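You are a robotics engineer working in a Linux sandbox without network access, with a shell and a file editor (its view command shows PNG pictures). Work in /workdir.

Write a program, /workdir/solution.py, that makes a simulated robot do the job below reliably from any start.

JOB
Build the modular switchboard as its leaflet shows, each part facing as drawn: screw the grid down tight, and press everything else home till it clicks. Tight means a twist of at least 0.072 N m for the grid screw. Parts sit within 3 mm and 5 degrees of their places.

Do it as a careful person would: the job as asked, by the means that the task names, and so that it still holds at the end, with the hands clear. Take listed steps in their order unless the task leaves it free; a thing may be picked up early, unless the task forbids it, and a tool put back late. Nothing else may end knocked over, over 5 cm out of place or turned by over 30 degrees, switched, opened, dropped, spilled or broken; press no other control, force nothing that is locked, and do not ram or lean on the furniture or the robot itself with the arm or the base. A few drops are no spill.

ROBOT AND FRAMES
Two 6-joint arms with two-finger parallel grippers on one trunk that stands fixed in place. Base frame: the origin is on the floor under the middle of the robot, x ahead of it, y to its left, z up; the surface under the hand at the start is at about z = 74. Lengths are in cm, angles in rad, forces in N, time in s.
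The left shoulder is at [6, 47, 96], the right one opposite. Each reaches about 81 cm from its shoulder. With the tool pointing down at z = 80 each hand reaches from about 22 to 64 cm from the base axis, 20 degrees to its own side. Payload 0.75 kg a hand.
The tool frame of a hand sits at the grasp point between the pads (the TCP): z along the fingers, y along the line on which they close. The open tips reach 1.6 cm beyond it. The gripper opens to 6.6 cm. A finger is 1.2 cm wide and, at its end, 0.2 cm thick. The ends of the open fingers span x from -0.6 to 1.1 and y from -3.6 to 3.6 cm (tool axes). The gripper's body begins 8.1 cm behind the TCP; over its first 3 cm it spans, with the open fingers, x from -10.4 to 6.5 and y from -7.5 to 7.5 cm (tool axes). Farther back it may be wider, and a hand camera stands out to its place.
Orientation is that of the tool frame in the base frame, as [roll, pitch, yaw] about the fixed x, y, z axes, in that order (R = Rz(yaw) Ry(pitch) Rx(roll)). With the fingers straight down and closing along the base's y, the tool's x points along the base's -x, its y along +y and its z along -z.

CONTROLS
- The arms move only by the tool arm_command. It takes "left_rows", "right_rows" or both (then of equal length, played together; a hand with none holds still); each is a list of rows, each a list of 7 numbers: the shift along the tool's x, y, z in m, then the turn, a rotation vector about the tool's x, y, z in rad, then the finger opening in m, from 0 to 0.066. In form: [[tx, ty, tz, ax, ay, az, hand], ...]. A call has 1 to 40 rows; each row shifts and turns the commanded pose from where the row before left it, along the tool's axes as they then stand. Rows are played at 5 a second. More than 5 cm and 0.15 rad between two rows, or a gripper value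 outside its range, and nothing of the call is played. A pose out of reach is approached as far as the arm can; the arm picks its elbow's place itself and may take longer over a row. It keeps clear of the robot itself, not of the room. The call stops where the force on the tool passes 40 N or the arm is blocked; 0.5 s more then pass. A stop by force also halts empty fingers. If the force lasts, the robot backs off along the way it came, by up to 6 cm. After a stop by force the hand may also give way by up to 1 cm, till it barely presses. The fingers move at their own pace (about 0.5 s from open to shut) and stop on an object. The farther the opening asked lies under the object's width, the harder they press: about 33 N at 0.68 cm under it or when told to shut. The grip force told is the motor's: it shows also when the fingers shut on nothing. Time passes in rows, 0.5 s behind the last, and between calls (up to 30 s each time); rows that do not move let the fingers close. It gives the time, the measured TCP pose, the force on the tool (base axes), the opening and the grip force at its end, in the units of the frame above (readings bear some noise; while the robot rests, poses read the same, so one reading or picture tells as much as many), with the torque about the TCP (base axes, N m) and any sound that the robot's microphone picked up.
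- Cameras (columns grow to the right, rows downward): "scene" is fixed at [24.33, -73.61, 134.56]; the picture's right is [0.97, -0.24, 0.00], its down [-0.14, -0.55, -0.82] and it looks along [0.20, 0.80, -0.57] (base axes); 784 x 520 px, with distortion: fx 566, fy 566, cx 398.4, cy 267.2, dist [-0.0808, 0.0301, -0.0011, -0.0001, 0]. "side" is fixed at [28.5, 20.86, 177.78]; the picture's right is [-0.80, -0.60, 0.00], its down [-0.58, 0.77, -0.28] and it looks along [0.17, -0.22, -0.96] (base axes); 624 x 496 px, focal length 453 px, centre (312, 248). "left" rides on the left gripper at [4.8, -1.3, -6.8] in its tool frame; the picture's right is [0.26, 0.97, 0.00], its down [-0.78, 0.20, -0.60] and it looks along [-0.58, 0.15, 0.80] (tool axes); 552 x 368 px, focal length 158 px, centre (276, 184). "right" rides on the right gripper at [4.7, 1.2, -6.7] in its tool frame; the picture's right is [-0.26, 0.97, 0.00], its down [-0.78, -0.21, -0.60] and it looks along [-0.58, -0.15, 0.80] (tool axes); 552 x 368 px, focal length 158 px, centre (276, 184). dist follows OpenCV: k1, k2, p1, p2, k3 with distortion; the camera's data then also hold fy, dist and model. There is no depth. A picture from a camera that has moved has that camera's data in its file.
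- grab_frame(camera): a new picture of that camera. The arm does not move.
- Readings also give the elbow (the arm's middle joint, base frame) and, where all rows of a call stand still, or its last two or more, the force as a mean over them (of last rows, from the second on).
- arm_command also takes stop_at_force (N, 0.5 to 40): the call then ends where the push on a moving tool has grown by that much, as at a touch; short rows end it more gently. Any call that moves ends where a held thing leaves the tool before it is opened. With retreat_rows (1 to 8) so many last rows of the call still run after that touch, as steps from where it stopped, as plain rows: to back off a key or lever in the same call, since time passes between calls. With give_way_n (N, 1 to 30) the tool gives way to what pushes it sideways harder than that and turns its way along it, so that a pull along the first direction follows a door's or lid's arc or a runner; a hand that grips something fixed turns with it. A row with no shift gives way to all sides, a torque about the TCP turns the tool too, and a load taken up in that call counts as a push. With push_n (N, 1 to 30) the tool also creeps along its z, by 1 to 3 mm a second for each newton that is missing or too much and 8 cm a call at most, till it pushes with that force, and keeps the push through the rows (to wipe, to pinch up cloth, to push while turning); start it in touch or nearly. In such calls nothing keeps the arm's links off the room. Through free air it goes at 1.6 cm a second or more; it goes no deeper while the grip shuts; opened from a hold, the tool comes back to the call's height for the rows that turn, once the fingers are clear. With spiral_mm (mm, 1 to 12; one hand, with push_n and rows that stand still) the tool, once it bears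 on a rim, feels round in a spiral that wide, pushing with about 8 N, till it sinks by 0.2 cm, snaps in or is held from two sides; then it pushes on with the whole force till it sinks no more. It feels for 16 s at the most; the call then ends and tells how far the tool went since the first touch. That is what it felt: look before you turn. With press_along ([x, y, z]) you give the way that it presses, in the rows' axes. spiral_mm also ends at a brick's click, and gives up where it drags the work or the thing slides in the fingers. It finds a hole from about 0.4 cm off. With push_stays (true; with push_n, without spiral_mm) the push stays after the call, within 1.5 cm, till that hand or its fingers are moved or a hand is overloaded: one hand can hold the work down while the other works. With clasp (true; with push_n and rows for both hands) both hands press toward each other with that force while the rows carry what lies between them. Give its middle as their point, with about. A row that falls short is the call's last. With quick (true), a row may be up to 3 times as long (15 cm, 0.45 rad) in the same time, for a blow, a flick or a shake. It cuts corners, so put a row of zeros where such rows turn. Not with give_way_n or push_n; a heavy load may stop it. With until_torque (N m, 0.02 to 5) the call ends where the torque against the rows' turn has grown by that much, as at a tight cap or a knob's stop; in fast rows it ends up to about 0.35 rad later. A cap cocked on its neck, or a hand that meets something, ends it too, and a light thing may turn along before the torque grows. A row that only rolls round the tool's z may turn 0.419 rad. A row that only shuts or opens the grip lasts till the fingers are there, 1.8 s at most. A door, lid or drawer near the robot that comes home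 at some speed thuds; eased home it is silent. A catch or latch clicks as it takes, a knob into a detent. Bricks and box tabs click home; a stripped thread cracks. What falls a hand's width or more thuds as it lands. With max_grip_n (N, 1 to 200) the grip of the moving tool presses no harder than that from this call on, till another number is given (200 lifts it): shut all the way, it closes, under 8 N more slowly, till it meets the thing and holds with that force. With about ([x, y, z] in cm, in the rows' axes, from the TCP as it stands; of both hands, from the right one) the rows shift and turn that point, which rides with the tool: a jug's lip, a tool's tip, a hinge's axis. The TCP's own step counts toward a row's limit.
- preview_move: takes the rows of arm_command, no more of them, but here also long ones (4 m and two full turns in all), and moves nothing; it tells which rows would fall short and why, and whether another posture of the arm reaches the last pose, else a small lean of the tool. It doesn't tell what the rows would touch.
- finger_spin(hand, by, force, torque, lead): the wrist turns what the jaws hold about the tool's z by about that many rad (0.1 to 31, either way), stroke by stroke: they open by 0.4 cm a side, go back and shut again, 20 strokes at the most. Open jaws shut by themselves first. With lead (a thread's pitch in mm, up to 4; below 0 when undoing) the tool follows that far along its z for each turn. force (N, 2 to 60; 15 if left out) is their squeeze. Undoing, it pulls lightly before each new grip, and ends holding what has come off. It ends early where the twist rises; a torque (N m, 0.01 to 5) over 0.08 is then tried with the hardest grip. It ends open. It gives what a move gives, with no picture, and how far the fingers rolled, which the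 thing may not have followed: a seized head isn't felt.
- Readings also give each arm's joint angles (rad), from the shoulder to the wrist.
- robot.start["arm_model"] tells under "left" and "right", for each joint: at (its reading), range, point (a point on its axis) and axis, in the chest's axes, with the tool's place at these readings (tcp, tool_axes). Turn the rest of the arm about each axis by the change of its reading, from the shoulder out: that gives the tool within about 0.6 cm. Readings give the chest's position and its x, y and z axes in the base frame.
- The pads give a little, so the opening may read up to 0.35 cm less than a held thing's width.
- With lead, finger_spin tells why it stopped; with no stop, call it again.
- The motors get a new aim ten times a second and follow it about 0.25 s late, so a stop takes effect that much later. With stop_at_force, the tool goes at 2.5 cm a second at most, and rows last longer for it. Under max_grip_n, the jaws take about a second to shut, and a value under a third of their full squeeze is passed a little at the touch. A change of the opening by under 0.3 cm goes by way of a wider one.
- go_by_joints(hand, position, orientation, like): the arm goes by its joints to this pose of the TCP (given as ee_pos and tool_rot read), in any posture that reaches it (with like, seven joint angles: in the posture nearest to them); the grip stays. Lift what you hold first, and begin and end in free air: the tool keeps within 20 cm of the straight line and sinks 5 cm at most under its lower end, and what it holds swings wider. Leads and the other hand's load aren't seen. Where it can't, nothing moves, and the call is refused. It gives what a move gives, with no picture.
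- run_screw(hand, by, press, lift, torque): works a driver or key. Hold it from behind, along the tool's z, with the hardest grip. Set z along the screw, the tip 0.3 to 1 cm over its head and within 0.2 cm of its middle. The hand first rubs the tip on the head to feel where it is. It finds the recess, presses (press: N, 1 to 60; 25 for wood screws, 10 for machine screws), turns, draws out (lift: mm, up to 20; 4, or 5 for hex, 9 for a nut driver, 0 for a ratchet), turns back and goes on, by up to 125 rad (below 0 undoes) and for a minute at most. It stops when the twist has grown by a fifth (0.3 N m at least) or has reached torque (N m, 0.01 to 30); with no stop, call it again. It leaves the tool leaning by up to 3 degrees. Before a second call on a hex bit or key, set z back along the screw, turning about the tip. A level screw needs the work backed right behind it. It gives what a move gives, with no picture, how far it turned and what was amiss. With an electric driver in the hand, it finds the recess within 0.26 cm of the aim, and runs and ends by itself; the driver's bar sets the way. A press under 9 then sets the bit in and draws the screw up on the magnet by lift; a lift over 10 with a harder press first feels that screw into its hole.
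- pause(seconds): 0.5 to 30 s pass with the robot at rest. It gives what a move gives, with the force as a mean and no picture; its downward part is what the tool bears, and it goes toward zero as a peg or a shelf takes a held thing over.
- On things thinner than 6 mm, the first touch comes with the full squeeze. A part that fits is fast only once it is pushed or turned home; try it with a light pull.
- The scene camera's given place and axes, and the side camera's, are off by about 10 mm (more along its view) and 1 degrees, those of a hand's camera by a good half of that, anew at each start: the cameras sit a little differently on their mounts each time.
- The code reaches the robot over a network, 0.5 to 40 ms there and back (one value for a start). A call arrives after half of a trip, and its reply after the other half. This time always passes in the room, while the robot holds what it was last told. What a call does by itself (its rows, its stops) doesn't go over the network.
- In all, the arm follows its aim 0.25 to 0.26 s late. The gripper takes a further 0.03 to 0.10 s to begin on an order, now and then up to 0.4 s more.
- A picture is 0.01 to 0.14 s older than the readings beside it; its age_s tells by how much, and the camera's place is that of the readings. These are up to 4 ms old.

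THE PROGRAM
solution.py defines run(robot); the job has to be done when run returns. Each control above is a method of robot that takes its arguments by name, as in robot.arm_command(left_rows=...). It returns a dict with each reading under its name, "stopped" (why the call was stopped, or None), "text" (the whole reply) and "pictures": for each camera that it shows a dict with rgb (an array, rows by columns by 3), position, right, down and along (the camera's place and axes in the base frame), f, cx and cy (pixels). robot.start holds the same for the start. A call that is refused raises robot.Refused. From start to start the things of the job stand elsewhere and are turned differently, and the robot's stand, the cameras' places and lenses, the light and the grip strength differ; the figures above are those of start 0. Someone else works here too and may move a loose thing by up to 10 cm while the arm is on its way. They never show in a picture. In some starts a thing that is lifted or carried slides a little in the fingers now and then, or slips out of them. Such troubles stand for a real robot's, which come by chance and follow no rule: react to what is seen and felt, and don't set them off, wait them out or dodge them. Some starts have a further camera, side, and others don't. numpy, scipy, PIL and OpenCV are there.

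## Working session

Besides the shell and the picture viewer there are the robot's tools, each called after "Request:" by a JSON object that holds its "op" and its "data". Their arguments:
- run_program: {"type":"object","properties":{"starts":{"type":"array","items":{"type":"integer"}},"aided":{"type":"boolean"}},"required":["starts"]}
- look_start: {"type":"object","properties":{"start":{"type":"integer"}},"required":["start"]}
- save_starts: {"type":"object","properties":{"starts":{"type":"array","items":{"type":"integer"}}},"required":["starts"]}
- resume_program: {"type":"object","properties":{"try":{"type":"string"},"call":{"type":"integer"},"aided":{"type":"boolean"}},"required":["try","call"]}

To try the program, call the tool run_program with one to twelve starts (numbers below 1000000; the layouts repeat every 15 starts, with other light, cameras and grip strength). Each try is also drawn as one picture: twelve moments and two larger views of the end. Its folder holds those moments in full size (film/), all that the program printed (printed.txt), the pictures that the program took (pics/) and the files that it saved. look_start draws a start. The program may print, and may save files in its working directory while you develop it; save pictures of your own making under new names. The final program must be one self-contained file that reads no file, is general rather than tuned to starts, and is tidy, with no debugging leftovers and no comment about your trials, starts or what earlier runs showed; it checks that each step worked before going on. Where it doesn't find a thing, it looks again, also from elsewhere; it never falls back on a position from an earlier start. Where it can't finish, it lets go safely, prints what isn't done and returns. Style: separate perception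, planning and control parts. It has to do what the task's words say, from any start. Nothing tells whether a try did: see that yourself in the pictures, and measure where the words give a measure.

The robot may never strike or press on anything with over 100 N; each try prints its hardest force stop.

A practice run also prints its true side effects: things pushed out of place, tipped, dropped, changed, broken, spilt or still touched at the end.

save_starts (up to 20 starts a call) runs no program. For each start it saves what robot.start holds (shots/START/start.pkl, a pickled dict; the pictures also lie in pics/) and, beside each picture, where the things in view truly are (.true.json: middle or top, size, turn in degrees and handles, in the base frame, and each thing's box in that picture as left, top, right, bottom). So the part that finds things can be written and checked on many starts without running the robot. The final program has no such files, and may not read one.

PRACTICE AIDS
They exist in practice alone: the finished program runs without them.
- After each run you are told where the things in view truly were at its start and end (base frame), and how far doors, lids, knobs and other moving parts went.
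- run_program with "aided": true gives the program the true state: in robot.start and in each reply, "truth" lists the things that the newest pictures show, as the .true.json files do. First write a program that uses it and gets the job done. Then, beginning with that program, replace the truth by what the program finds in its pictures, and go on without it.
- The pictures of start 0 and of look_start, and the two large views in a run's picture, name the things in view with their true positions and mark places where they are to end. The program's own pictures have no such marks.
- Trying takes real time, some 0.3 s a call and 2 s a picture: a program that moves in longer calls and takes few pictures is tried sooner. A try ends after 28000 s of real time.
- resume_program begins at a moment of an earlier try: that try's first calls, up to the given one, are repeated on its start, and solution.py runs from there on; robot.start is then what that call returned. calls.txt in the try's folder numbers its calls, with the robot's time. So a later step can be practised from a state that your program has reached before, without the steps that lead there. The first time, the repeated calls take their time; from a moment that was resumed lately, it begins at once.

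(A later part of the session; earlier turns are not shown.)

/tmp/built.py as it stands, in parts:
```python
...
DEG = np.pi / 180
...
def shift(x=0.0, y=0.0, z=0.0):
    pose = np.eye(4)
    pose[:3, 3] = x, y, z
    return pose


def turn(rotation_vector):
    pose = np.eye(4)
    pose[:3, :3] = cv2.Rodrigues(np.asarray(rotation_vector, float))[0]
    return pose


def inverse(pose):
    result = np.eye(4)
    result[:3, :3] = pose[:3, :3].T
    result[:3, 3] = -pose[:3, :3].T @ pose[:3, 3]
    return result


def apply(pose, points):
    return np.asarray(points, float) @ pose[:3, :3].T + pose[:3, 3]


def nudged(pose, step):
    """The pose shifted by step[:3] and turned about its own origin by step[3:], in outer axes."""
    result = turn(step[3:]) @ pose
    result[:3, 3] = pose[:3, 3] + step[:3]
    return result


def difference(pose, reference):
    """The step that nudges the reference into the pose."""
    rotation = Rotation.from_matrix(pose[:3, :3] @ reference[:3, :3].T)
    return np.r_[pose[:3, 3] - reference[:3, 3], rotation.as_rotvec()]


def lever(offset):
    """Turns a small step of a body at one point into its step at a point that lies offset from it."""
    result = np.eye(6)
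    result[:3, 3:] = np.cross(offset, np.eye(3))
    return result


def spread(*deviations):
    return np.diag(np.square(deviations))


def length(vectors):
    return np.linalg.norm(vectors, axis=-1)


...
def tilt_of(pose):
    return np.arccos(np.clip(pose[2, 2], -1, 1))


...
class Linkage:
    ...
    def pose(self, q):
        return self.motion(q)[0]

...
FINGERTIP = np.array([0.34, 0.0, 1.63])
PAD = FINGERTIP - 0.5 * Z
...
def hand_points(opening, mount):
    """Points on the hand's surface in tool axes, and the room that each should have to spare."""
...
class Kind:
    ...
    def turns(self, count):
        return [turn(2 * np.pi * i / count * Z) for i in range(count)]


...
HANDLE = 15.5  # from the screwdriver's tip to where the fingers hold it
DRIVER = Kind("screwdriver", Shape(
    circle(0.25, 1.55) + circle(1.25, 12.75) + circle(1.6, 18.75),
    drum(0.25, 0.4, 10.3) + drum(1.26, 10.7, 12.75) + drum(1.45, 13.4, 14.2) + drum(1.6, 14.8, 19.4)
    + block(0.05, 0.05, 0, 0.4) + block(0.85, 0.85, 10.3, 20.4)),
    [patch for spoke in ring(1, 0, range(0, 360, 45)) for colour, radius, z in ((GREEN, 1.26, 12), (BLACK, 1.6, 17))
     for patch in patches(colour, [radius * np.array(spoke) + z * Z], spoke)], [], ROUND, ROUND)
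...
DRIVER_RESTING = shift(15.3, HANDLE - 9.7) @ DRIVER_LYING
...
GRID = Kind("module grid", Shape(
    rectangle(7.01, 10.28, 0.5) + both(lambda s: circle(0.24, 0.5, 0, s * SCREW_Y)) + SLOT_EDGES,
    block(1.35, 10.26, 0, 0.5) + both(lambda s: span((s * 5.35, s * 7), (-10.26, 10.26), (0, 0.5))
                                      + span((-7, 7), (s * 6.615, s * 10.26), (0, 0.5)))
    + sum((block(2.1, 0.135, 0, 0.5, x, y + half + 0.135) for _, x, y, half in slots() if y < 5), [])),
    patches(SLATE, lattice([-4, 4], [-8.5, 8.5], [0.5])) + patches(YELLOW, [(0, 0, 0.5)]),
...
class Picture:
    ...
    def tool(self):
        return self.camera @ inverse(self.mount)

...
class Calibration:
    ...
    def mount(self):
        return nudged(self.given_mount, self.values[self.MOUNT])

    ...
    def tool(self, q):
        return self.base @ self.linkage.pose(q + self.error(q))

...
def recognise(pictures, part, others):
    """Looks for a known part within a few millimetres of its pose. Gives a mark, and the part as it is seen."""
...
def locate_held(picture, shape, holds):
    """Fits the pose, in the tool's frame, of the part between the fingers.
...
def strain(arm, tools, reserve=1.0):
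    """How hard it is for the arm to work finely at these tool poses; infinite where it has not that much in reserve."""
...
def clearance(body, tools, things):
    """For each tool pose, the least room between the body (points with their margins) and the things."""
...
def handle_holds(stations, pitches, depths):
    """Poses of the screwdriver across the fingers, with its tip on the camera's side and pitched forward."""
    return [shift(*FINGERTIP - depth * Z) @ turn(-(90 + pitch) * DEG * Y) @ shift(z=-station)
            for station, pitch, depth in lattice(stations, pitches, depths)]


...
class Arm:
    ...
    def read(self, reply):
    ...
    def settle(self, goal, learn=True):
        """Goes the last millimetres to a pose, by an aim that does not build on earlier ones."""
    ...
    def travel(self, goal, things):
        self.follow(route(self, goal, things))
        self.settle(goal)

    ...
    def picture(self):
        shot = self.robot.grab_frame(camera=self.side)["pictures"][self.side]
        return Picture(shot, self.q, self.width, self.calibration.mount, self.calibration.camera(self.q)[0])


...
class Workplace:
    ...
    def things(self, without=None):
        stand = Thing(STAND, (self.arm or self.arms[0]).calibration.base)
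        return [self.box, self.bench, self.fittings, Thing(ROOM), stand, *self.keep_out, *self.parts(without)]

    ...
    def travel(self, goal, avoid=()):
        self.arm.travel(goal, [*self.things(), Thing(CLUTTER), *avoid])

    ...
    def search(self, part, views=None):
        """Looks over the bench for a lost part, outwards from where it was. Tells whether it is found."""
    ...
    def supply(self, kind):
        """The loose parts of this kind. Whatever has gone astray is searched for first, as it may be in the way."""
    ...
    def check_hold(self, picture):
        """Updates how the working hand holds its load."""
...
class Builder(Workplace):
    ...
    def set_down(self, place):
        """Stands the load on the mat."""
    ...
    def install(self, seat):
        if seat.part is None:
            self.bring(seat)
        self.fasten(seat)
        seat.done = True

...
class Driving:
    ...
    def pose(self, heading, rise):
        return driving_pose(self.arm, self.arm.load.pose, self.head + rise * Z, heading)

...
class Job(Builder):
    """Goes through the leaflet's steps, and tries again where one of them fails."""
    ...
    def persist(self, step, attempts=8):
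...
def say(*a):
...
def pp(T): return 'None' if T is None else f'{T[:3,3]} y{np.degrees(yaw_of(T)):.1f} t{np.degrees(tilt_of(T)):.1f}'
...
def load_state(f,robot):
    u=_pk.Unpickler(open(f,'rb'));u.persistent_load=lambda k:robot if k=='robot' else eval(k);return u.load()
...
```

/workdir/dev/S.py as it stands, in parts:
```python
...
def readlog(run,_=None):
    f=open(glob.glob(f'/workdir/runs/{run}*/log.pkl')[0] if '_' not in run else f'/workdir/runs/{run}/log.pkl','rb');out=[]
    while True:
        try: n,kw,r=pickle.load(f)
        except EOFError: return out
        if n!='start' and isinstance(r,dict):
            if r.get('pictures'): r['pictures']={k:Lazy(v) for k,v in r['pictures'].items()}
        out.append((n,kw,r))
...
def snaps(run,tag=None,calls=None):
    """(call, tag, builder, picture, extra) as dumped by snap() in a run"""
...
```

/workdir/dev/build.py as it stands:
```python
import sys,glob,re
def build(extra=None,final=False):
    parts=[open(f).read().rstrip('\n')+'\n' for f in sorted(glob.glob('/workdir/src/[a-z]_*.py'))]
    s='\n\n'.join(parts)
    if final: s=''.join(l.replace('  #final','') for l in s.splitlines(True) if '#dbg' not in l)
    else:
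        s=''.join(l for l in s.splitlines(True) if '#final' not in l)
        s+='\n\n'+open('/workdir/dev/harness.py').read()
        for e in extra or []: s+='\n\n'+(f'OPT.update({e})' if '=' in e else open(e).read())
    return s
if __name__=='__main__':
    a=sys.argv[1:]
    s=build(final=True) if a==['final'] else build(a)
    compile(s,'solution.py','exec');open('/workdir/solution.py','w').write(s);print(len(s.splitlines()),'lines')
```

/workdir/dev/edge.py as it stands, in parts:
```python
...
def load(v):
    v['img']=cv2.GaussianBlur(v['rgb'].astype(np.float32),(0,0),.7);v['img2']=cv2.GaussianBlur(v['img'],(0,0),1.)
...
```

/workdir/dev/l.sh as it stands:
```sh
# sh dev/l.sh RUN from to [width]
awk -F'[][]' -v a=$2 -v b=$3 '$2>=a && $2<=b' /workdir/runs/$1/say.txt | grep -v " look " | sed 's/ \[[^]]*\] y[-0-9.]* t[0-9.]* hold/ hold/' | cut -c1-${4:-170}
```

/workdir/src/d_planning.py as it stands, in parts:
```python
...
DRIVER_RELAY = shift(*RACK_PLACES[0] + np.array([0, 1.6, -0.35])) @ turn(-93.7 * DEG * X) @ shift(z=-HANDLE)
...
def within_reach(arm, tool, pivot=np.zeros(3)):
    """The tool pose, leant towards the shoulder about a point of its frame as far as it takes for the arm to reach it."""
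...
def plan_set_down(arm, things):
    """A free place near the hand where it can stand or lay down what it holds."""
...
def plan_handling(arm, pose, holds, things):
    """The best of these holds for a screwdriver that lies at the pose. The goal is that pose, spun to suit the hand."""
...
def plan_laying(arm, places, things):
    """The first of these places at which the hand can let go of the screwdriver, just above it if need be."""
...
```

```bash
cd /workdir && grep -n "^DRIVER_REST\|^DRIVER_LYING\|^DRIVER_RE\|^MAT_X\|^RACK\|^FINGER\|^PAD" src/*.py | cut -c1-220; sed -n '/^def hand_points/,/^def /p' src/*.py | head -30; sed -n '/^def crowding_cost/,/exposed = /p' src/d_planning.py; grep -n -A12 "^DRIVER = " src/b_models.py; python3 -m dev.show 057_start45:666,669,674,679,939,989
```

```text
src/a_geometry.py:93:FINGERS_DOWN = turn(np.pi * Y)
src/b_models.py:124:MAT_X, MAT_Y = (-12.0, 20.18), (-40.56, 39.55)
src/b_models.py:146:RACK_TOP, HOLDER_FLOOR = 2.2, 0.5
src/b_models.py:148:RACK_PLACES = [(-4, 27, RACK_TOP), (11.6, 27, RACK_TOP)]
src/b_models.py:149:RACKS = both(lambda s: sum((block(5.8, 1.0, 0, z, x, y + 8.5 * s) for x, y, z in RACK_PLACES), []))
src/b_models.py:150:DRIVER_REST = sum((block(0.3, 0.6, 0, 0.8, x, y) for x in (13.4, 17.2) for y in (-6.5, 7.5)), [])
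src/b_models.py:162:FINGERTIP = np.array([0.34, 0.0, 1.63])
src/b_models.py:163:PAD = FINGERTIP - 0.5 * Z
src/b_models.py:164:FINGER_SECTIONS = np.array([  # z, x from, x to, y from and y to beyond the half opening; tool axes
src/b_models.py:329:DRIVER_LYING = shift(z=1.45) @ turn(-87 * DEG * X) @ shift(z=-HANDLE)
src/b_models.py:330:DRIVER_RESTING = shift(15.3, HANDLE - 9.7) @ DRIVER_LYING
src/d_planning.py:8:FINGER_GAP, SEAT_GAP = 0.9, 0.25  # how much wider than a part the fingers open: on the bench, and in the box
src/d_planning.py:18:DRIVER_RELAY = shift(*RACK_PLACES[0] + np.array([0, 1.6, -0.35])) @ turn(-93.7 * DEG * X) @ shift(z=-HANDLE)
def hand_points(opening, mount):
    """Points on the hand's surface in tool axes, and the room that each should have to spare."""
    sections = finger_sections(np.array([1.63, 1.2, 0.7, 0.1, -0.6, -1.3, -2.0, -2.8, -3.5, -4.5, -6.0])).T
    points = [lattice(np.linspace(x0, x1, 3), side * (opening / 2 + np.array([y0, y1])), [z])
              for z, x0, x1, y0, y1 in sections for side in (-1, 1)]
    points += [lattice([-2.7, 0, 3], np.linspace(-1, 1, 7) * max(5.3, opening / 2 + 4.2), [-8.1, -11]),
               lattice([-3.5, 3.5], [-3.5, 3.5], [-15, -19, -23]),
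               lattice([-10.4, -8, -6], [-2.3, 0, 2.3], [-9.5, -13.5]),
               mount[:3, 3] + lattice([-0.6, 0.6, 1.8], [-1.2, 0, 1.2], [0.5, -2])]
    points = np.concatenate(points)
    return points, np.interp(-points[:, 2], [-1, 4.5, 8], [0, 0.08, 0.7])


# Colours of level faces, as logarithms against the mat (lightness, red over blue, green over both), and their leeway.
WHITE = (0.95, 0.48, 0.00, 0.18, 0.09, 0.04)
CREAM = (0.83, 0.70, 0.05, 0.20, 0.10, 0.04)
SLATE = (0.79, 0.37, 0.00, 0.25, 0.10, 0.04)
STEEL = (0.50, 0.48, 0.00, 0.55, 0.14, 0.04)
GREY = (0.47, 0.45, 0.00, 0.27, 0.09, 0.04)
BLACK = (-0.35, 0.40, 0.00, 0.40, 0.20, 0.06)
CRIMSON = (0.05, 1.50, -0.44, 0.50, 0.60, 0.20)
ORANGE = (0.15, 2.10, 0.25, 0.40, 0.70, 0.25)
YELLOW = (0.74, 1.60, 0.47, 0.30, 0.45, 0.20)
BRASS = (0.30, 1.30, 0.25, 0.50, 0.50, 0.16)
GREEN = (-0.10, 0.44, 0.50, 0.30, 0.20, 0.18)
BLUE = (0.08, -0.30, -0.09, 0.35, 0.25, 0.05)


def patches(colour, points, normal=Z):
def crowding_cost(arm, tools, opening, things):
    """The cost of the hand's nearness to things while it comes down to the tool poses."""
    opening, descent = min(opening, WIDEST), np.array([backed_off(tools, rise) for rise in (0, 1, 2.5, 4.5)])
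    body = hand_points(opening, arm.calibration.mount)
    exposed = [thing for thing in things if isinstance(thing, Part) and thing.exposed]
323:DRIVER = Kind("screwdriver", Shape(
324-    circle(0.25, 1.55) + circle(1.25, 12.75) + circle(1.6, 18.75),
325-    drum(0.25, 0.4, 10.3) + drum(1.26, 10.7, 12.75) + drum(1.45, 13.4, 14.2) + drum(1.6, 14.8, 19.4)
326-    + block(0.05, 0.05, 0, 0.4) + block(0.85, 0.85, 10.3, 20.4)),
327-    [patch for spoke in ring(1, 0, range(0, 360, 45)) for colour, radius, z in ((GREEN, 1.26, 12), (BLACK, 1.6, 17))
328-     for patch in patches(colour, [radius * np.array(spoke) + z * Z], spoke)], [], ROUND, ROUND)
329-DRIVER_LYING = shift(z=1.45) @ turn(-87 * DEG * X) @ shift(z=-HANDLE)
330-DRIVER_RESTING = shift(15.3, HANDLE - 9.7) @ DRIVER_LYING
331-ROWS = {ROW_X: [AMBER, ROCKER, ROCKER, ROCKER, FAN], -ROW_X: [RED, SOCKET, BLANK, ROCKER, BELL]}
332-MODULES = sum(ROWS.values(), [])
333-
334-
335-def slots():
```

View /workdir/v/a.png

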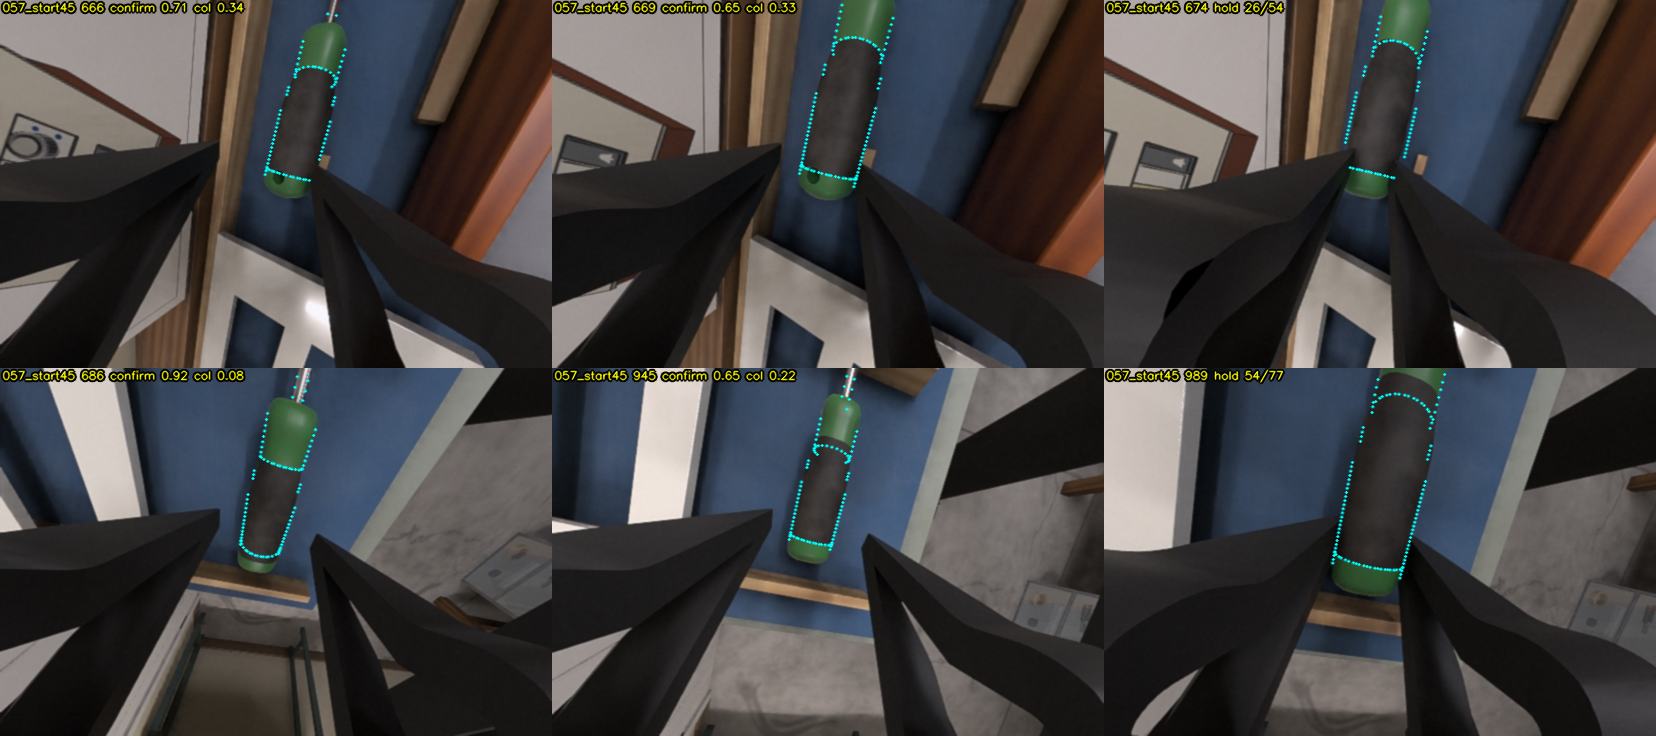

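```bash
cd /workdir && cat > /tmp/a.py <<'EOF'
from dev.t23 import *
import dev.S as S;S._SAY[0]=''
J=st('057_start45',1);arm=J.arms[0];home=DRIVER_RESTING
J.loose=[p for p in J.loose if p.kind not in (GRID,DRIVER)];th=J.things()
spun=home@np.array(DRIVER.turns(180))
for gap in (.9,.6):
  body=hand_points(3.2+gap,arm.calibration.mount)
  for flip in (0,1):
    for p in (10,20,30,35,40,45,50):
        row=[]
        for s in (15,15.5,16,18,18.5,19):
            best='-'
            for d in (1.2,1.05,.9,.75,.6,.45,.3,.15,0):
                h=handle_holds([s],[p],[d])[0]
                if flip: h=shift(*FINGERTIP)@turn(np.pi*Z)@shift(*-FINGERTIP)@h
                T=spun@inverse(h);T=T[np.isfinite(strain(arm,T))&(T[:,2,2]<-.4)]
                if len(T):
                    r=clearance(body,T,th)
                    if r.max()>-.1: best=f'{d}/r{np.degrees(np.arcsin(T[r.argmax(),2,1])):.0f}';break
            row.append(best)
        print(gap,flip,p,row)
EOF
python3 - < /tmp/a.py; cat /tmp/t26.txt
```

```text
0.9 0 10 ['-', '-', '-', '-', '-', '-']
0.9 0 20 ['-', '-', '-', '0/r-26', '0.3/r-26', '0.6/r-26']
0.9 0 30 ['-', '-', '-', '0.15/r-24', '0.6/r-24', '0.75/r-24']
0.9 0 35 ['-', '-', '-', '0.15/r-24', '0.6/r-24', '0.75/r-24']
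0.9 0 40 ['-', '-', '-', '-', '-', '-']
0.9 0 45 ['-', '-', '-', '-', '-', '-']
0.9 0 50 ['-', '-', '-', '-', '-', '-']
0.9 1 10 ['-', '-', '-', '-', '-', '-']
0.9 1 20 ['-', '-', '-', '-', '0/r26', '0.3/r26']
0.9 1 30 ['-', '-', '-', '0.15/r24', '0.6/r26', '0.75/r24']
0.9 1 35 ['-', '-', '-', '0.15/r24', '0.45/r24', '0.45/r22']
0.9 1 40 ['-', '-', '-', '-', '-', '-']
0.9 1 45 ['-', '-', '-', '-', '-', '-']
0.9 1 50 ['-', '-', '-', '-', '-', '-']
0.6 0 10 ['-', '-', '-', '-', '-', '-']
0.6 0 20 ['-', '-', '-', '0/r-26', '0.6/r-28', '0.75/r-26']
0.6 0 30 ['-', '-', '-', '0.15/r-24', '0.75/r-26', '0.75/r-24']
0.6 0 35 ['-', '-', '-', '0.3/r-24', '0.75/r-24', '0.75/r-24']
0.6 0 40 ['-', '-', '-', '-', '-', '-']
0.6 0 45 ['-', '-', '-', '-', '-', '-']
0.6 0 50 ['-', '-', '-', '-', '-', '-']
0.6 1 10 ['-', '-', '-', '-', '-', '-']
0.6 1 20 ['-', '-', '-', '0/r28', '0.6/r28', '0.75/r28']
0.6 1 30 ['-', '-', '-', '0.15/r24', '0.75/r26', '0.75/r24']
0.6 1 35 ['-', '-', '-', '0.3/r24', '0.45/r24', '0.45/r22']
0.6 1 40 ['-', '-', '-', '-', '-', '-']
0.6 1 45 ['-', '-', '-', '-', '-', '-']
0.6 1 50 ['-', '-', '-', '-', '-', '-']
1.0 bar [ 17.3 -20.4   0.7] t0 14>t0 2>t0 8s 
```

```bash
cd /workdir && cat > /tmp/a.py <<'EOF'
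import glob,json,re
out={}
for f in sorted(glob.glob('shots/*/pics/*.true.json')):
    d=json.load(open(f));d=d if isinstance(d,list) else d.get('things',d)
    for t in d:
        if 'driver' in t['name'] and 'rest' not in t['name']: out[int(f.split('/')[1])]={k:v for k,v in t.items() if k in('size','centre')}
for k in sorted(out)[:18]: print(k,out[k])
for f in sorted(glob.glob('runs/05*/say.txt')):
    L=open(f).read().split('\n');o=[]
    for i,l in enumerate(L):
        if 'PLAN driver' in l:
            h=next((m for m in L[i+1:i+6] if 'held' in m and ' w ' in m and '<' in m),None)
            if h: o.append(re.search(r'<[^|]*',h)[0][1:]+' w'+h.split()[-1])
    if o: print(f[5:16],o)
EOF
python3 - < /tmp/a.py
```

```text
051_start11 ['-3 5 22 w3.32']
051_start6/ ['9 -4 -13 w3.3', '-2 -2 15 w3.17']
051_start7/ ['4 13 27 w3.25', '9 -21 59 w3.25', '1 -11 20 w3.22', '3 -16 35 w3.22', '-0 -2 19 w3.25', '7 -19 50 w3.25']
052_start6/ ['9 31 -16 w3.3', '2 -6 19 w3.17']
053_start6/ ['9 15 -14 w3.3', '-2 0 20 w3.17']
054_start6/ ['2 -7 -5 w3.33', '-0 2 11 w3.17', '1 3 -2 w3.3']
057_start45 ['-143 13 301 w1.9', '-15 14 105 w2.72', '-16 14 110 w2.77', '-21 22 113 w2.77', '-76 -1 35 w2.83']
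057_start48 ['25 7 14 w2.9', '-2 -4 5 w3.15', '-0 -5 8 w3.15']
057_start50 ['6 -14 46 w3.29']
057_start52 ['-7 -9 10 w3.15']
057_start54 ['3 22 39 w3.23']
057_start57 ['1 2 19 w3.17', '8 -23 36 w3.25']
057_start59 ['16 -8 15 w3.27', '1 -3 8 w3.15', '-4 -21 -8 w3.21']
```

```bash
cd /workdir && cat > /tmp/a.py <<'EOF'
from dev.S import *
import dev.S as S;S._SAY[0]=''
ims=[]
for run in ('057_start45','057_start53','051_start0','051_start8','057_start46','057_start49','057_start48','057_start50','057_start52','057_start54','057_start56','057_start57','057_start58','057_start59'):
    LG=readlog(run);o=None
    for n,kw,r in LG[:200]:
        for t in (r.get('truth') or []) if isinstance(r,dict) else []:
            if t['name'].endswith('driver'): o=t
    J=load_state(f'runs/{run}/state1.pkl',None);d=next((p for p in J.loose if p.kind is DRIVER),None)
    print(run,o and {k:v for k,v in o.items() if k in('name','size','centre')},d and (apply(d.pose,HANDLE*Z)))
EOF
python3 - < /tmp/a.py; grep -h "PLAN driver" -A4 runs/057_start48/say.txt | grep held | cut -c1-60;  python3 -m dev.show 057_start45:689,694,897 057_start48:1026,1031
```

```text
057_start45 {'name': 'cross screwdriver', 'centre': [65.5, 2.5, 76.7], 'size': [20.4, 3.4, 3.1]} [15.36  5.82  1.51]
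057_start53 None [15.33  5.81  1.5 ]
051_start0 None None
051_start8 None None
057_start46 {'name': 'cross screwdriver', 'centre': [55.5, 2.5, 76.7], 'size': [20.4, 3.4, 3.1]} [15.27  5.79  1.55]
057_start49 None [15.29  5.81  1.47]
057_start48 None [15.27  5.84  1.44]
057_start50 {'name': 'cross screwdriver', 'centre': [55.5, 7.5, 76.7], 'size': [20.4, 3.4, 3.1]} [15.35  5.79  1.51]
057_start52 {'name': 'cross screwdriver', 'centre': [55.5, 17.5, 76.7], 'size': [20.4, 3.4, 3.1]} [15.32  5.85  1.49]
057_start54 None [15.3   5.78  1.36]
057_start56 None [15.23  5.78  1.49]
057_start57 None [15.35  5.8   1.55]
057_start58 None [15.3   5.78  1.51]
057_start59 None [15.35  5.79  1.52]
[830] held 55 74 <25 7 14|-0.5 -0.5 0.3> w 2.9
[850] held 59 76 <-2 -4 5|-0.3 -0.4 -0.1> w 3.15
[1031] held 58 76 <-0 -5 8|-0.2 -0.4 -0.1> w 3.15
```

View /workdir/v/a.png

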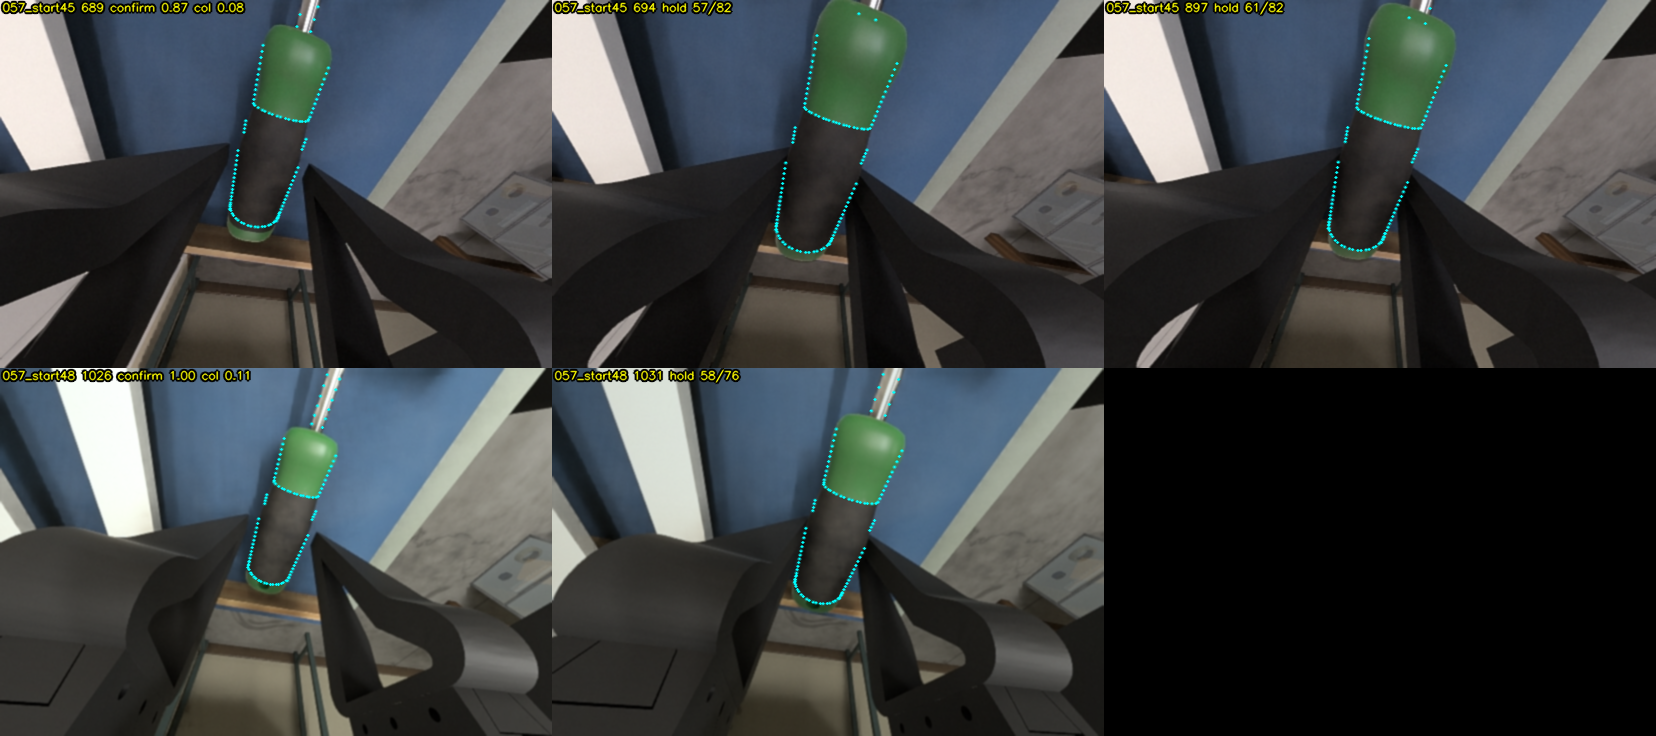

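```bash
cd /workdir && sh dev/l.sh 057_start45 300 700 150 | grep -A4 "PLAN module grid\|PLAN driver"; cat > /tmp/a.py <<'EOF'
from dev.S import *
import dev.S as S;S._SAY[0]=''
for run,cs in (('057_start45',[666,669,674,686,689,694,889,892,897,933,936]),('057_start48',[1023,1026,1031])):
  for i,t,J,p,x in snaps(run,None,cs):
    o=[t for t in p.truth if t['name'].endswith('driver')];pose=x.pose if t=='confirm' else p.tool@J.arm.load.pose
    s=recognise([p],x,[J.box])[1].pose if t=='confirm' else p.tool@locate_held(p,DRIVER.shape,J.arm.holds)[0].pose
    print(i,t,np.subtract(o[0]['centre'],[*BOXES[int(run[-2:])%15],75.2]),o[0]['size'],apply(pose,10.2*Z),apply(s,10.2*Z),apply(s,HANDLE*Z),round(tilt_of(s)/DEG,1),'tip',apply(p.tool,FINGERTIP),p.focal,J.arm.calibration.mount[:3,3])
EOF
python3 - < /tmp/a.py
```

```text
[334] PLAN module grid [-4.03 27.02 2.19] y0.1 t0.2 left 2.45 True tool [-4.03 28.3 3.46] y-89.9 t24.2 [0. 1.27 5.37] y-90.0 t24.0
[339] bearing 293 316 [0.19 0.06 4.18] y0.1 t0.2
[342] confirm module grid 1.14 <-4 5 -1|0.0 0.1 -0.2> 12.0
[345] confirm module grid 1.13 <4 -3 -1|-0.1 -0.1 0.1> 12.0
[347] at <-6 -1 -4|0.3 0.0 -0.2> [-4.3 0.2 2.4]
--
[663] PLAN driver 0.1 [15.23 -9.64 0.45] [[-0.91 0. -0.42] [17.11 0. 8.75]] [0.49 1.14 0.74 0.22 0.7 1.82]
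[666] confirm screwdriver 0.71 <-0 7 -1|1.4 -0.1 0.5> 0.0
[669] confirm screwdriver 0.65 <14 0 0|0.1 -0.1 0.5> 0.0
[671] at <20 -1 29|-0.1 -0.2 0.1> [-9. 4.9 3.3]
[674] held 26 54 <-143 13 301|0.0 -8.9 0.4> w 1.9
--
[683] PLAN driver -19.98 [-4. 13.13 2.95] [[-1. 0. 0. ] [15.84 0. 0.38]] [0.34 0.57 1.75 0.11 0.82 1.85]
[686] confirm screwdriver 0.92 <15 -31 -9|-2.3 0.4 0.4> 0.0
[689] confirm screwdriver 0.87 <-10 0 -12|1.4 -0.0 -0.2> 0.0
[691] at <-7 3 -1|-0.0 0.2 0.1> [-4.9 2.7 2. ]
[694] held 57 82 <-15 14 105|0.6 -4.3 0.4> w 2.72Traceback (most recent call last):
  File "<stdin>", line 7, in <module>
IndexError: list index out of range
```

```bash
cd /workdir && sed -i "s/print(i,t,np.subtract(o\[0\]\['centre'\],\[\*BOXES\[int(run\[-2:\])%15\],75.2\]),o\[0\]\['size'\],/print(i,t,o and (np.subtract(o[0]['centre'],[*BOXES[int(run[-2:])%15],75.2]),o[0]['size']),/" /tmp/a.py && python3 - < /tmp/a.py; grep -h "held" runs/057_start45/say.txt | grep -v left | cut -c1-60 | head -30 | awk '{printf "%s %s %s; ", $5,$6,$7}'
```

```text
666 confirm [] [15.31  0.54  1.15] [15.23  0.59  1.38] [15.22  5.87  1.87] 84.7 tip [15.76  8.35  4.76] 157.9 [ 4.35 -0.69 -5.69]
669 confirm [] [15.23  0.59  1.38] [15.28  0.59  1.4 ] [15.23  5.87  1.9 ] 84.6 tip [15.46  8.57  3.03] 157.9 [ 4.35 -0.69 -5.69]
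674 hold [] [15.39  0.54  3.03] [16.17  0.59  1.46] [15.74  5.74  2.64] 77.1 tip [15.43  8.27  3.44] 157.9 [ 4.35 -0.69 -5.69]
686 confirm [] [-4.   23.31  2.29] [-3.93 22.97  1.79] [-3.97 28.24  1.23] 96.0 tip [-3.99 28.52  4.41] 157.9 [ 4.35 -0.69 -5.69]
689 confirm [] [-3.93 22.97  1.79] [-3.99 22.99  1.92] [-4.01 28.27  1.49] 94.7 tip [-4.05 28.07  1.62] 157.9 [ 4.35 -0.69 -5.69]
694 hold [] [-4.07 22.96  3.38] [-4.15 23.05  3.09] [-4.14 28.35  3.04] 90.5 tip [-4.11 28.14  1.68] 157.9 [ 4.35 -0.69 -5.69]
889 confirm [] [-3.98 23.03  1.85] [-3.94 23.05  1.75] [-3.98 28.32  1.2 ] 96.0 tip [-4.03 28.21  4.54] 157.9 [ 4.35 -0.69 -5.69]
892 confirm [] [-3.94 23.05  1.75] [-3.94 23.06  1.88] [-3.99 28.34  1.44] 94.8 tip [-3.9  28.16  1.81] 157.9 [ 4.35 -0.69 -5.69]
897 hold [] [-3.97 23.02  3.46] [-4.05 23.12  3.21] [-4.04 28.42  3.22] 89.9 tip [-4.01 28.18  2.01] 157.9 [ 4.35 -0.69 -5.69]
933 confirm [] [-4.08 23.11  2.27] [-4.15 23.29  1.72] [-4.24 28.56  1.11] 96.7 tip [-4.03 30.83  4.63] 157.9 [ 4.35 -0.69 -5.69]
936 confirm [] [-4.15 23.29  1.72] [-4.17 23.27  1.89] [-4.23 28.55  1.39] 95.3 tip [-4.27 31.05  1.46] 157.9 [ 4.35 -0.69 -5.69]
1023 confirm [] [-4.   23.31  2.29] [-3.8  23.25  2.08] [-3.69 28.53  1.66] 94.5 tip [-3.91 28.57  4.58] 157.9 [ 4.78 -1.46 -6.8 ]
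1026 confirm [] [-3.8  23.25  2.08] [-3.85 23.24  2.02] [-3.75 28.53  1.61] 94.4 tip [-3.65 28.3   2.06] 157.9 [ 4.78 -1.46 -6.8 ]
1031 hold [] [-3.79 23.31  3.58] [-3.76 23.31  3.57] [-3.68 28.6   3.23] 93.7 tip [-3.7  28.51  1.95] 157.9 [ 4.78 -1.46 -6.8 ]
<-21 11 3|0.0; <-2 0 -7|0.1; <-3 0 1|0.3; <-6 1 -2|0.2; <-2 1 1|-0.1; <-8 2 -3|-0.4; <1 -1 2|0.2; <4 3 4|-0.1; <3 1 2|-0.0; <2 -1 1|0.0; <0 17 1|-6.1; <-7 -16 -2|6.0; <-143 13 301|0.0; <-15 14 105|0.6; <-16 14 110|0.6; <-21 22 113|0.6; <-76 -1 35|0.9; <3 1 -3|0.0; <1 2 -5|-0.2; <-5 -1 -5|0.2; <0 2 1|-0.3; <7 -0 1|0.2; <-7 3 1|-0.4; <-0 0 -2|-0.1; <1 1 1|0.1; <-26 -0 -16|0.0; <7 -0 6|0.2; <1 0 5|0.0; <-14 2 -18|-0.1; <10 3 -4|-0.1; 
```

```bash
cd /workdir && cat > /tmp/a.py <<'EOF'
from dev.ed import sub
sub('c','''    covariance = spread(0.3, 0.3, 0.03 + 2 * tilt, tilt, tilt, 0.1)
''','''    about_foot = lever(-HANDLE * pose[:3, 2] * (kind is DRIVER))
    covariance = about_foot @ spread(0.3, 0.3, 0.04 + tilt, tilt, tilt, 0.1) @ about_foot.T
''')
sub('c','''    tilt = 0.01 if tilt_of(pose) < 0.05 else 0.1
''','''    tilt = 0.01 if tilt_of(pose) < 0.05 or kind is DRIVER else 0.1
''')
sub('d','''np.array([0, 1.6, -0.35])) @ turn(-93.7 * DEG * X)''','''np.array([0, 1.6, -0.6])) @ turn(-94.6 * DEG * X)''')
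sub('d','''FAR_HOLDS = handle_holds([HANDLE, HANDLE + 2], [0, 10, 20, 25, 30, 35], [1.05, 0.85, 0.7, 0.55])''',
'''FAR_HOLDS = handle_holds([HANDLE, HANDLE + 2, HANDLE + 3.4], [0, 10, 20, 25, 30, 35], [1.05, 0.85, 0.7, 0.55])''')
sub('d','''    for place, rise in itertools.product(places, (0.1, 0.35, 0.6)):''','''    for place, rise in itertools.product(places, (0.15, 0.35, 0.6)):''')
sub('f','''        driver, = self.supply(DRIVER)
        carry = plan_handling(self.arms[0]''','''        driver, = self.supply(DRIVER)
        carry = plan_handling(self.arms[0]''')
sub('f','''    def raise_driver(self):''','''    def lay_driver(self, places):
        """Lays the screwdriver down at the first of these places that the hand can get to."""
        place, rise = plan_laying(self.arm, places, self.things())
        self.set_down(place, rise)

    def raise_driver(self):''')
sub('f','''                self.set_down(plan_laying(arm, [DRIVER_RELAY], self.things()))''','''                self.set_down(*plan_laying(arm, [DRIVER_RELAY], self.things()))''')
sub('f','''                self.set_down(plan_laying(arm, [self.driver_home, DRIVER_RELAY], self.things()))''','''                self.set_down(*plan_laying(arm, [self.driver_home, DRIVER_RELAY], self.things()))''')
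sub('f','''    def lay_driver(self, places):
...
    def raise_driver(self):''','''    def raise_driver(self):''')
sub('d','''    """The first of these places at which the hand can let go of the screwdriver, just above it if need be."""''','''    """The first of these places at which the hand can let go of the screwdriver, and how high above it."""''')
sub('d','''            return carry.goal
''','''            return shift(z=-rise) @ carry.goal, rise
''')
sub('f','''    def set_down(self, place):
...
        say('set down\'''','''    def set_down(self, place, fall=0.0):
        """Stands the load on the mat, or lets it fall the last little way."""
        arm = self.arm
        self.travel(within_reach(arm, shift(z=fall + 1) @ place @ inverse(arm.load.pose)))
        self.check_hold(arm.picture())
        for rise in (0.3, -0.1):
            goal = within_reach(arm, shift(z=fall + rise) @ place @ inverse(arm.load.pose), PAD)
            arm.go(goal, 0.1)
            arm.settle(goal, learn=rise > 0)
        say('set down\'''')
sub('f','''                place = plan_laying(arm, [self.driver_home, DRIVER_RELAY], self.things())
            else:
                place = plan_set_down(arm, self.things())
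            try:
                self.set_down(place)''','''                place, fall = plan_laying(arm, [self.driver_home, DRIVER_RELAY], self.things())
            else:
                place, fall = plan_set_down(arm, self.things()), 0
            try:
                self.set_down(place, fall)''')
sub('e','''    def go(self, goal, pace=1.0):''','''    def insist(self, goal):
        """Settles at a pose; where the tool stops short of it, it is aimed past it."""
        self.settle(goal)
        aim = goal
        for _ in range(2):
            if 0.15 < length(goal[:3, 3] - self.tool[:3, 3]) < 0.7:
                aim = nudged(aim, 0.7 * difference(goal, self.tool))
                self.settle(aim, learn=False)

    def go(self, goal, pace=1.0):''')
sub('f','''            arm.go(goal, 0.2)
            arm.settle(goal)
        say('at\'''','''            arm.go(goal, 0.2)
            arm.insist(goal)
        say('at\'''')
EOF
python3 - < /tmp/a.py; sed -n '/^def within_reach/,/^def /p' src/d_planning.py; cat > dev/x_driver.py <<'EOF'
def experiment(robot):
    J=Job(robot);J.persist(J.survey);J.persist(lambda:J.install(J.seats[2]));J.sight_grid=lambda:0
    for k in range(2):
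        say('ROUND',k);J.persist(J.raise_driver);J.persist(J.return_driver);say('back',pp(J.loose[-1].pose))
EOF
python3 dev/build.py dev/x_driver.py fails=5 clock=1000; cat /tmp/t26.txt; pgrep -f dev.t26
```

```text
def within_reach(arm, tool, pivot=np.zeros(3)):
    """The tool pose, leant towards the shoulder about a point of its frame as far as it takes for the arm to reach it."""
    shoulder = apply(arm.calibration.base, arm.linkage.shoulder)
    for _ in range(45):
        if length(tool[:3, 3] - tool[:3, 2] * arm.linkage.hand - shoulder) < arm.linkage.span - 1.2:
            break
        lean = DEG * unit(np.cross(shoulder - tool[:3, 3], tool[:3, 2]))
        tool = nudged(tool @ shift(*pivot), np.r_[0, 0, 0, lean]) @ shift(*-pivot)
    return tool


def backed_off(tools, distance):
3085 lines
1.0 bar [ 17.3 -20.4   0.7] t0 14>t0 2>t0 8s 
1.1 screw [  5.2 -27.3   0.3] t81 other:5>t0 other:5>t0 21>t0 109s 
1.2 switch [ -5.8 -13.8   1.7] t0 other:5>t0 2>t0 5s 
15531
15533
```

Request:
{"op": "run_program", "data": {"starts": [0,8,14,10], "aided": true}}

```text
start 0: the program ran to its end; ended at 247 s after 171 calls; force stops 0; side effects: none; picture: runs/062_start0/film.png
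truly, at the start (base frame, cm): grey module grid middle [46.2, 29.0, 77.6], turned -90.0 degrees; blue neutral bar middle [63.4, -24.4, 75.9], turned 100.0 degrees; green earth bar middle [64.2, -16.2, 75.9], turned 2.0 degrees; grid screw middle [36.2, -9.9, 74.9], turned 55.0 degrees; grid screw middle [51.0, -24.6, 76.1], turned -160.0 degrees; amber indicator module middle [44.2, -21.4, 76.9], turned 79.0 degrees; white rocker switch middle [48.7, -15.3, 76.9], turned -62.0 degrees; white rocker switch middle [42.2, -14.8, 76.9], turned -164.0 degrees; white rocker switch middle [38.3, -32.8, 76.9], turned 166.0 degrees; fan regulator middle [58.2, -33.0, 77.4], turned -90.0 degrees; red power switch middle [44.9, -34.1, 76.9], turned 104.0 degrees; socket module middle [56.7, -26.5, 76.9], turned -178.0 degrees; cream blank module middle [50.9, -34.8, 76.9], turned 155.0 degrees; white rocker switch middle [54.9, -19.7, 76.9], turned -4.0 degrees; grey bell push middle [38.5, -21.8, 76.9], turned 4.0 degrees; white cover plate middle [61.8, 29.0, 77.7], turned -90.0 degrees
truly, at the end (base frame, cm): grey module grid middle [50.1, 2.0, 79.5], turned -90.0 degrees; blue neutral bar middle [63.4, -24.4, 75.9], turned 100.0 degrees; green earth bar middle [64.2, -16.2, 75.9], turned 2.0 degrees; grid screw middle [36.2, -9.9, 74.9], turned 55.0 degrees; amber indicator module middle [44.2, -21.4, 76.9], turned 79.0 degrees; white rocker switch middle [48.7, -15.3, 76.9], turned -62.0 degrees; white rocker switch middle [42.2, -14.8, 76.9], turned -164.0 degrees; white rocker switch middle [38.3, -32.8, 76.9], turned 166.0 degrees; fan regulator middle [58.2, -33.0, 77.4], turned -90.0 degrees; red power switch middle [44.9, -34.1, 76.9], turned 104.0 degrees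; socket module middle [56.7, -26.5, 76.9], turned -178.0 degrees; cream blank module middle [50.9, -34.8, 76.9], turned 155.0 degrees; white rocker switch middle [54.9, -19.7, 76.9], turned -4.0 degrees; grey bell push middle [38.5, -21.8, 76.9], turned 4.0 degrees; white cover plate middle [61.8, 29.0, 77.7], turned -90.0 degrees; black regulator knob middle [56.1, -12.3, 75.9], turned -59.0 degrees
 part)  #dbg
    ~~~~^^^^^^^^^^^^^^^^^^^^^^^
  File "solution.py", line 3023, in snap
    import io;b=io.BytesIO();q=_Q(b);q.drop=[a.calibration.views for a in J.arms]+[a.reply for a in J.arms];q.dump((J,x))
                                                                                                            ~~~~~~^^^^^^^
AttributeError: Can't get local object 'experiment.<locals>.<lambda>'

start 8: the program ran to its end; ended at 251 s after 176 calls; force stops 0; side effects: none; picture: runs/062_start8/film.png
truly, at the start (base frame, cm): grey module grid middle [46.2, 29.0, 77.6], turned -90.0 degrees; blue neutral bar middle [59.2, -14.2, 75.9], turned -170.0 degrees; green earth bar middle [61.2, -18.6, 75.9], turned -173.0 degrees; grid screw middle [65.4, -12.8, 76.1], turned 28.0 degrees; grid screw middle [68.4, -27.6, 76.1], turned 89.0 degrees; amber indicator module middle [50.0, -21.2, 76.9], turned -90.0 degrees; white rocker switch middle [41.5, -13.9, 76.9], turned -10.0 degrees; white rocker switch middle [50.0, -27.4, 76.9], turned -90.0 degrees; white rocker switch middle [40.5, -35.1, 76.9], turned 0.0 degrees; fan regulator middle [56.5, -33.8, 77.4], turned -70.0 degrees; red power switch middle [39.0, -27.1, 76.9], turned 143.0 degrees; socket module middle [59.7, -25.3, 76.9], turned -131.0 degrees; cream blank module middle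 [47.0, -33.6, 76.9], turned -158.0 degrees; white rocker switch middle [47.5, -13.8, 76.9], turned 128.0 degrees; grey bell push middle [36.7, -9.2, 75.7], turned 7.0 degrees; white cover plate middle [61.8, 29.0, 77.7], turned -90.0 degrees
truly, at the end (base frame, cm): grey module grid middle [50.3, 2.0, 79.5], turned -90.0 degrees; blue neutral bar middle [59.2, -14.2, 75.9], turned -170.0 degrees; green earth bar middle [61.2, -18.6, 75.9], turned -173.0 degrees; grid screw middle [65.4, -12.8, 76.1], turned 28.0 degrees; grid screw middle [68.4, -27.6, 76.1], turned 89.0 degrees; amber indicator module middle [50.0, -21.2, 76.9], turned -90.0 degrees; white rocker switch middle [41.5, -13.9, 76.9], turned -10.0 degrees; white rocker switch middle [50.0, -27.4, 76.9], turned -90.0 degrees; white rocker switch middle [40.5, -35.1, 76.9], turned 0.0 degrees; fan regulator middle [56.5, -33.8, 77.4], turned -70.0 degrees; red power switch middle [39.0, -27.1, 76.9], turned 142.0 degrees; socket module middle [59.7, -25.3, 76.9], turned -131.0 degrees; cream blank module middle [47.0, -33.6, 76.9], turned -158.0 degrees; white rocker switch middle [47.5, -13.8, 76.9], turned 128.0 degrees; grey bell push middle [36.7, -9.2, 75.7], turned 7.0 degrees; white cover plate middle [61.8, 29.0, 77.7], turned -90.0 degrees
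 part)  #dbg
    ~~~~^^^^^^^^^^^^^^^^^^^^^^^
  File "solution.py", line 3023, in snap
    import io;b=io.BytesIO();q=_Q(b);q.drop=[a.calibration.views for a in J.arms]+[a.reply for a in J.arms];q.dump((J,x))
                                                                                                            ~~~~~~^^^^^^^
AttributeError: Can't get local object 'experiment.<locals>.<lambda>'

start 14: the program ran to its end; ended at 247 s after 168 calls; force stops 0; side effects: none; picture: runs/062_start14/film.png
truly, at the start (base frame, cm): grey module grid middle [41.2, 29.0, 77.6], turned -90.0 degrees; blue neutral bar middle [59.3, -12.6, 75.9], turned -178.0 degrees; green earth bar middle [62.2, -18.5, 75.9], turned -90.0 degrees; grid screw middle [56.5, -5.6, 76.1], turned 154.0 degrees; grid screw middle [39.4, -29.3, 76.1], turned -119.0 degrees; amber indicator module middle [43.8, -17.6, 76.9], turned 70.0 degrees; white rocker switch middle [51.6, -11.9, 76.9], turned 85.0 degrees; white rocker switch middle [52.9, -24.4, 76.9], turned 119.0 degrees; white rocker switch middle [47.5, -34.1, 76.9], turned 29.0 degrees; fan regulator middle [46.2, -23.6, 77.4], turned -103.0 degrees; red power switch middle [31.8, -30.6, 75.7], turned -6.0 degrees; socket module middle [62.0, -36.0, 76.9], turned -131.0 degrees; cream blank module middle [35.3, -14.2, 76.9], turned 66.0 degrees; white rocker switch middle [55.7, -1.1, 76.9], turned -2.0 degrees; grey bell push middle [37.5, -21.2, 76.9], turned -90.0 degrees; white cover plate middle [56.8, 29.0, 77.7], turned -90.0 degrees
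truly, at the end (base frame, cm): grey module grid middle [45.2, 2.0, 79.5], turned -90.0 degrees; blue neutral bar middle [59.3, -12.6, 75.9], turned -178.0 degrees; green earth bar middle [62.2, -18.5, 75.9], turned -90.0 degrees; grid screw middle [56.5, -5.6, 76.1], turned 154.0 degrees; grid screw middle [39.4, -29.3, 76.1], turned -119.0 degrees; amber indicator module middle [43.8, -17.6, 76.9], turned 70.0 degrees; white rocker switch middle [51.6, -11.9, 76.9], turned 85.0 degrees; white rocker switch middle [52.9, -24.4, 76.9], turned 119.0 degrees; white rocker switch middle [47.5, -34.1, 76.9], turned 29.0 degrees; fan regulator middle [46.2, -23.6, 77.4], turned -103.0 degrees; red power switch middle [31.8, -30.6, 75.7], turned -6.0 degrees; socket module middle [62.0, -36.0, 76.9], turned -131.0 degrees; cream blank module middle [35.3, -14.2, 76.9], turned 66.0 degrees; white rocker switch middle [55.7, -1.1, 76.9], turned -2.0 degrees; grey bell push middle [37.5, -21.2, 76.9], turned -90.0 degrees; white cover plate middle [56.8, 29.0, 77.7], turned -90.0 degrees
 part)  #dbg
    ~~~~^^^^^^^^^^^^^^^^^^^^^^^
  File "solution.py", line 3023, in snap
    import io;b=io.BytesIO();q=_Q(b);q.drop=[a.calibration.views for a in J.arms]+[a.reply for a in J.arms];q.dump((J,x))
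                                                                                                            ~~~~~~^^^^^^^
AttributeError: Can't get local object 'experiment.<locals>.<lambda>'

start 10: the program ran to its end; ended at 255 s after 180 calls; force stops 0; side effects: none; picture: runs/062_start10/film.png
truly, at the start (base frame, cm): grey module grid middle [36.2, 24.0, 77.6], turned -90.0 degrees; blue neutral bar middle [52.2, -23.5, 75.9], turned -90.0 degrees; green earth bar middle [57.2, -23.5, 75.9], turned -90.0 degrees; amber indicator module middle [37.9, -25.2, 76.9], turned 108.0 degrees; white rocker switch middle [32.8, -25.9, 76.9], turned 4.0 degrees; white rocker switch middle [40.0, -32.4, 76.9], turned -90.0 degrees; white rocker switch middle [42.5, -19.3, 76.9], turned 107.0 degrees; fan regulator middle [50.3, -39.0, 77.4], turned -120.0 degrees; red power switch middle [29.6, -19.6, 76.9], turned -55.0 degrees; socket module middle [46.9, -25.9, 76.9], turned 57.0 degrees; cream blank module middle [40.1, -36.3, 76.9], turned -90.0 degrees; white rocker switch middle [49.3, -33.4, 76.9], turned 92.0 degrees; grey bell push middle [28.3, -12.6, 76.9], turned -91.0 degrees; white cover plate middle [51.8, 24.0, 77.7], turned -90.0 degrees; black regulator knob middle [53.6, -17.0, 75.9], turned 178.0 degrees; wooden wall box middle [40.2, -3.0, 77.7], turned -90.0 degrees
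truly, at the end (base frame, cm): grey module grid middle [40.2, -3.0, 79.5], turned -90.0 degrees; blue neutral bar middle [52.2, -23.5, 75.9], turned -90.0 degrees; green earth bar middle [57.2, -23.5, 75.9], turned -90.0 degrees; grid screw middle [29.6, -24.7, 76.1], turned -138.0 degrees; amber indicator module middle [37.9, -25.2, 76.9], turned 108.0 degrees; white rocker switch middle [32.8, -25.9, 76.9], turned 4.0 degrees; white rocker switch middle [40.0, -32.4, 76.9], turned -90.0 degrees; white rocker switch middle [42.5, -19.3, 76.9], turned 107.0 degrees; fan regulator middle [50.3, -39.0, 77.4], turned -120.0 degrees; red power switch middle [29.6, -19.6, 76.9], turned -55.0 degrees; socket module middle [46.9, -25.9, 76.9], turned 57.0 degrees; cream blank module middle [40.1, -36.3, 76.9], turned -90.0 degrees; white rocker switch middle [49.3, -33.4, 76.9], turned 92.0 degrees; grey bell push middle [28.3, -12.6, 76.9], turned -90.0 degrees; white cover plate middle [51.8, 24.0, 77.7], turned -90.0 degrees; black regulator knob middle [53.6, -17.0, 75.9], turned 178.0 degrees
 part)  #dbg
    ~~~~^^^^^^^^^^^^^^^^^^^^^^^
  File "solution.py", line 3023, in snap
    import io;b=io.BytesIO();q=_Q(b);q.drop=[a.calibration.views for a in J.arms]+[a.reply for a in J.arms];q.dump((J,x))
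                                                                                                            ~~~~~~^^^^^^^
AttributeError: Can't get local object 'experiment.<locals>.<lambda>'
```

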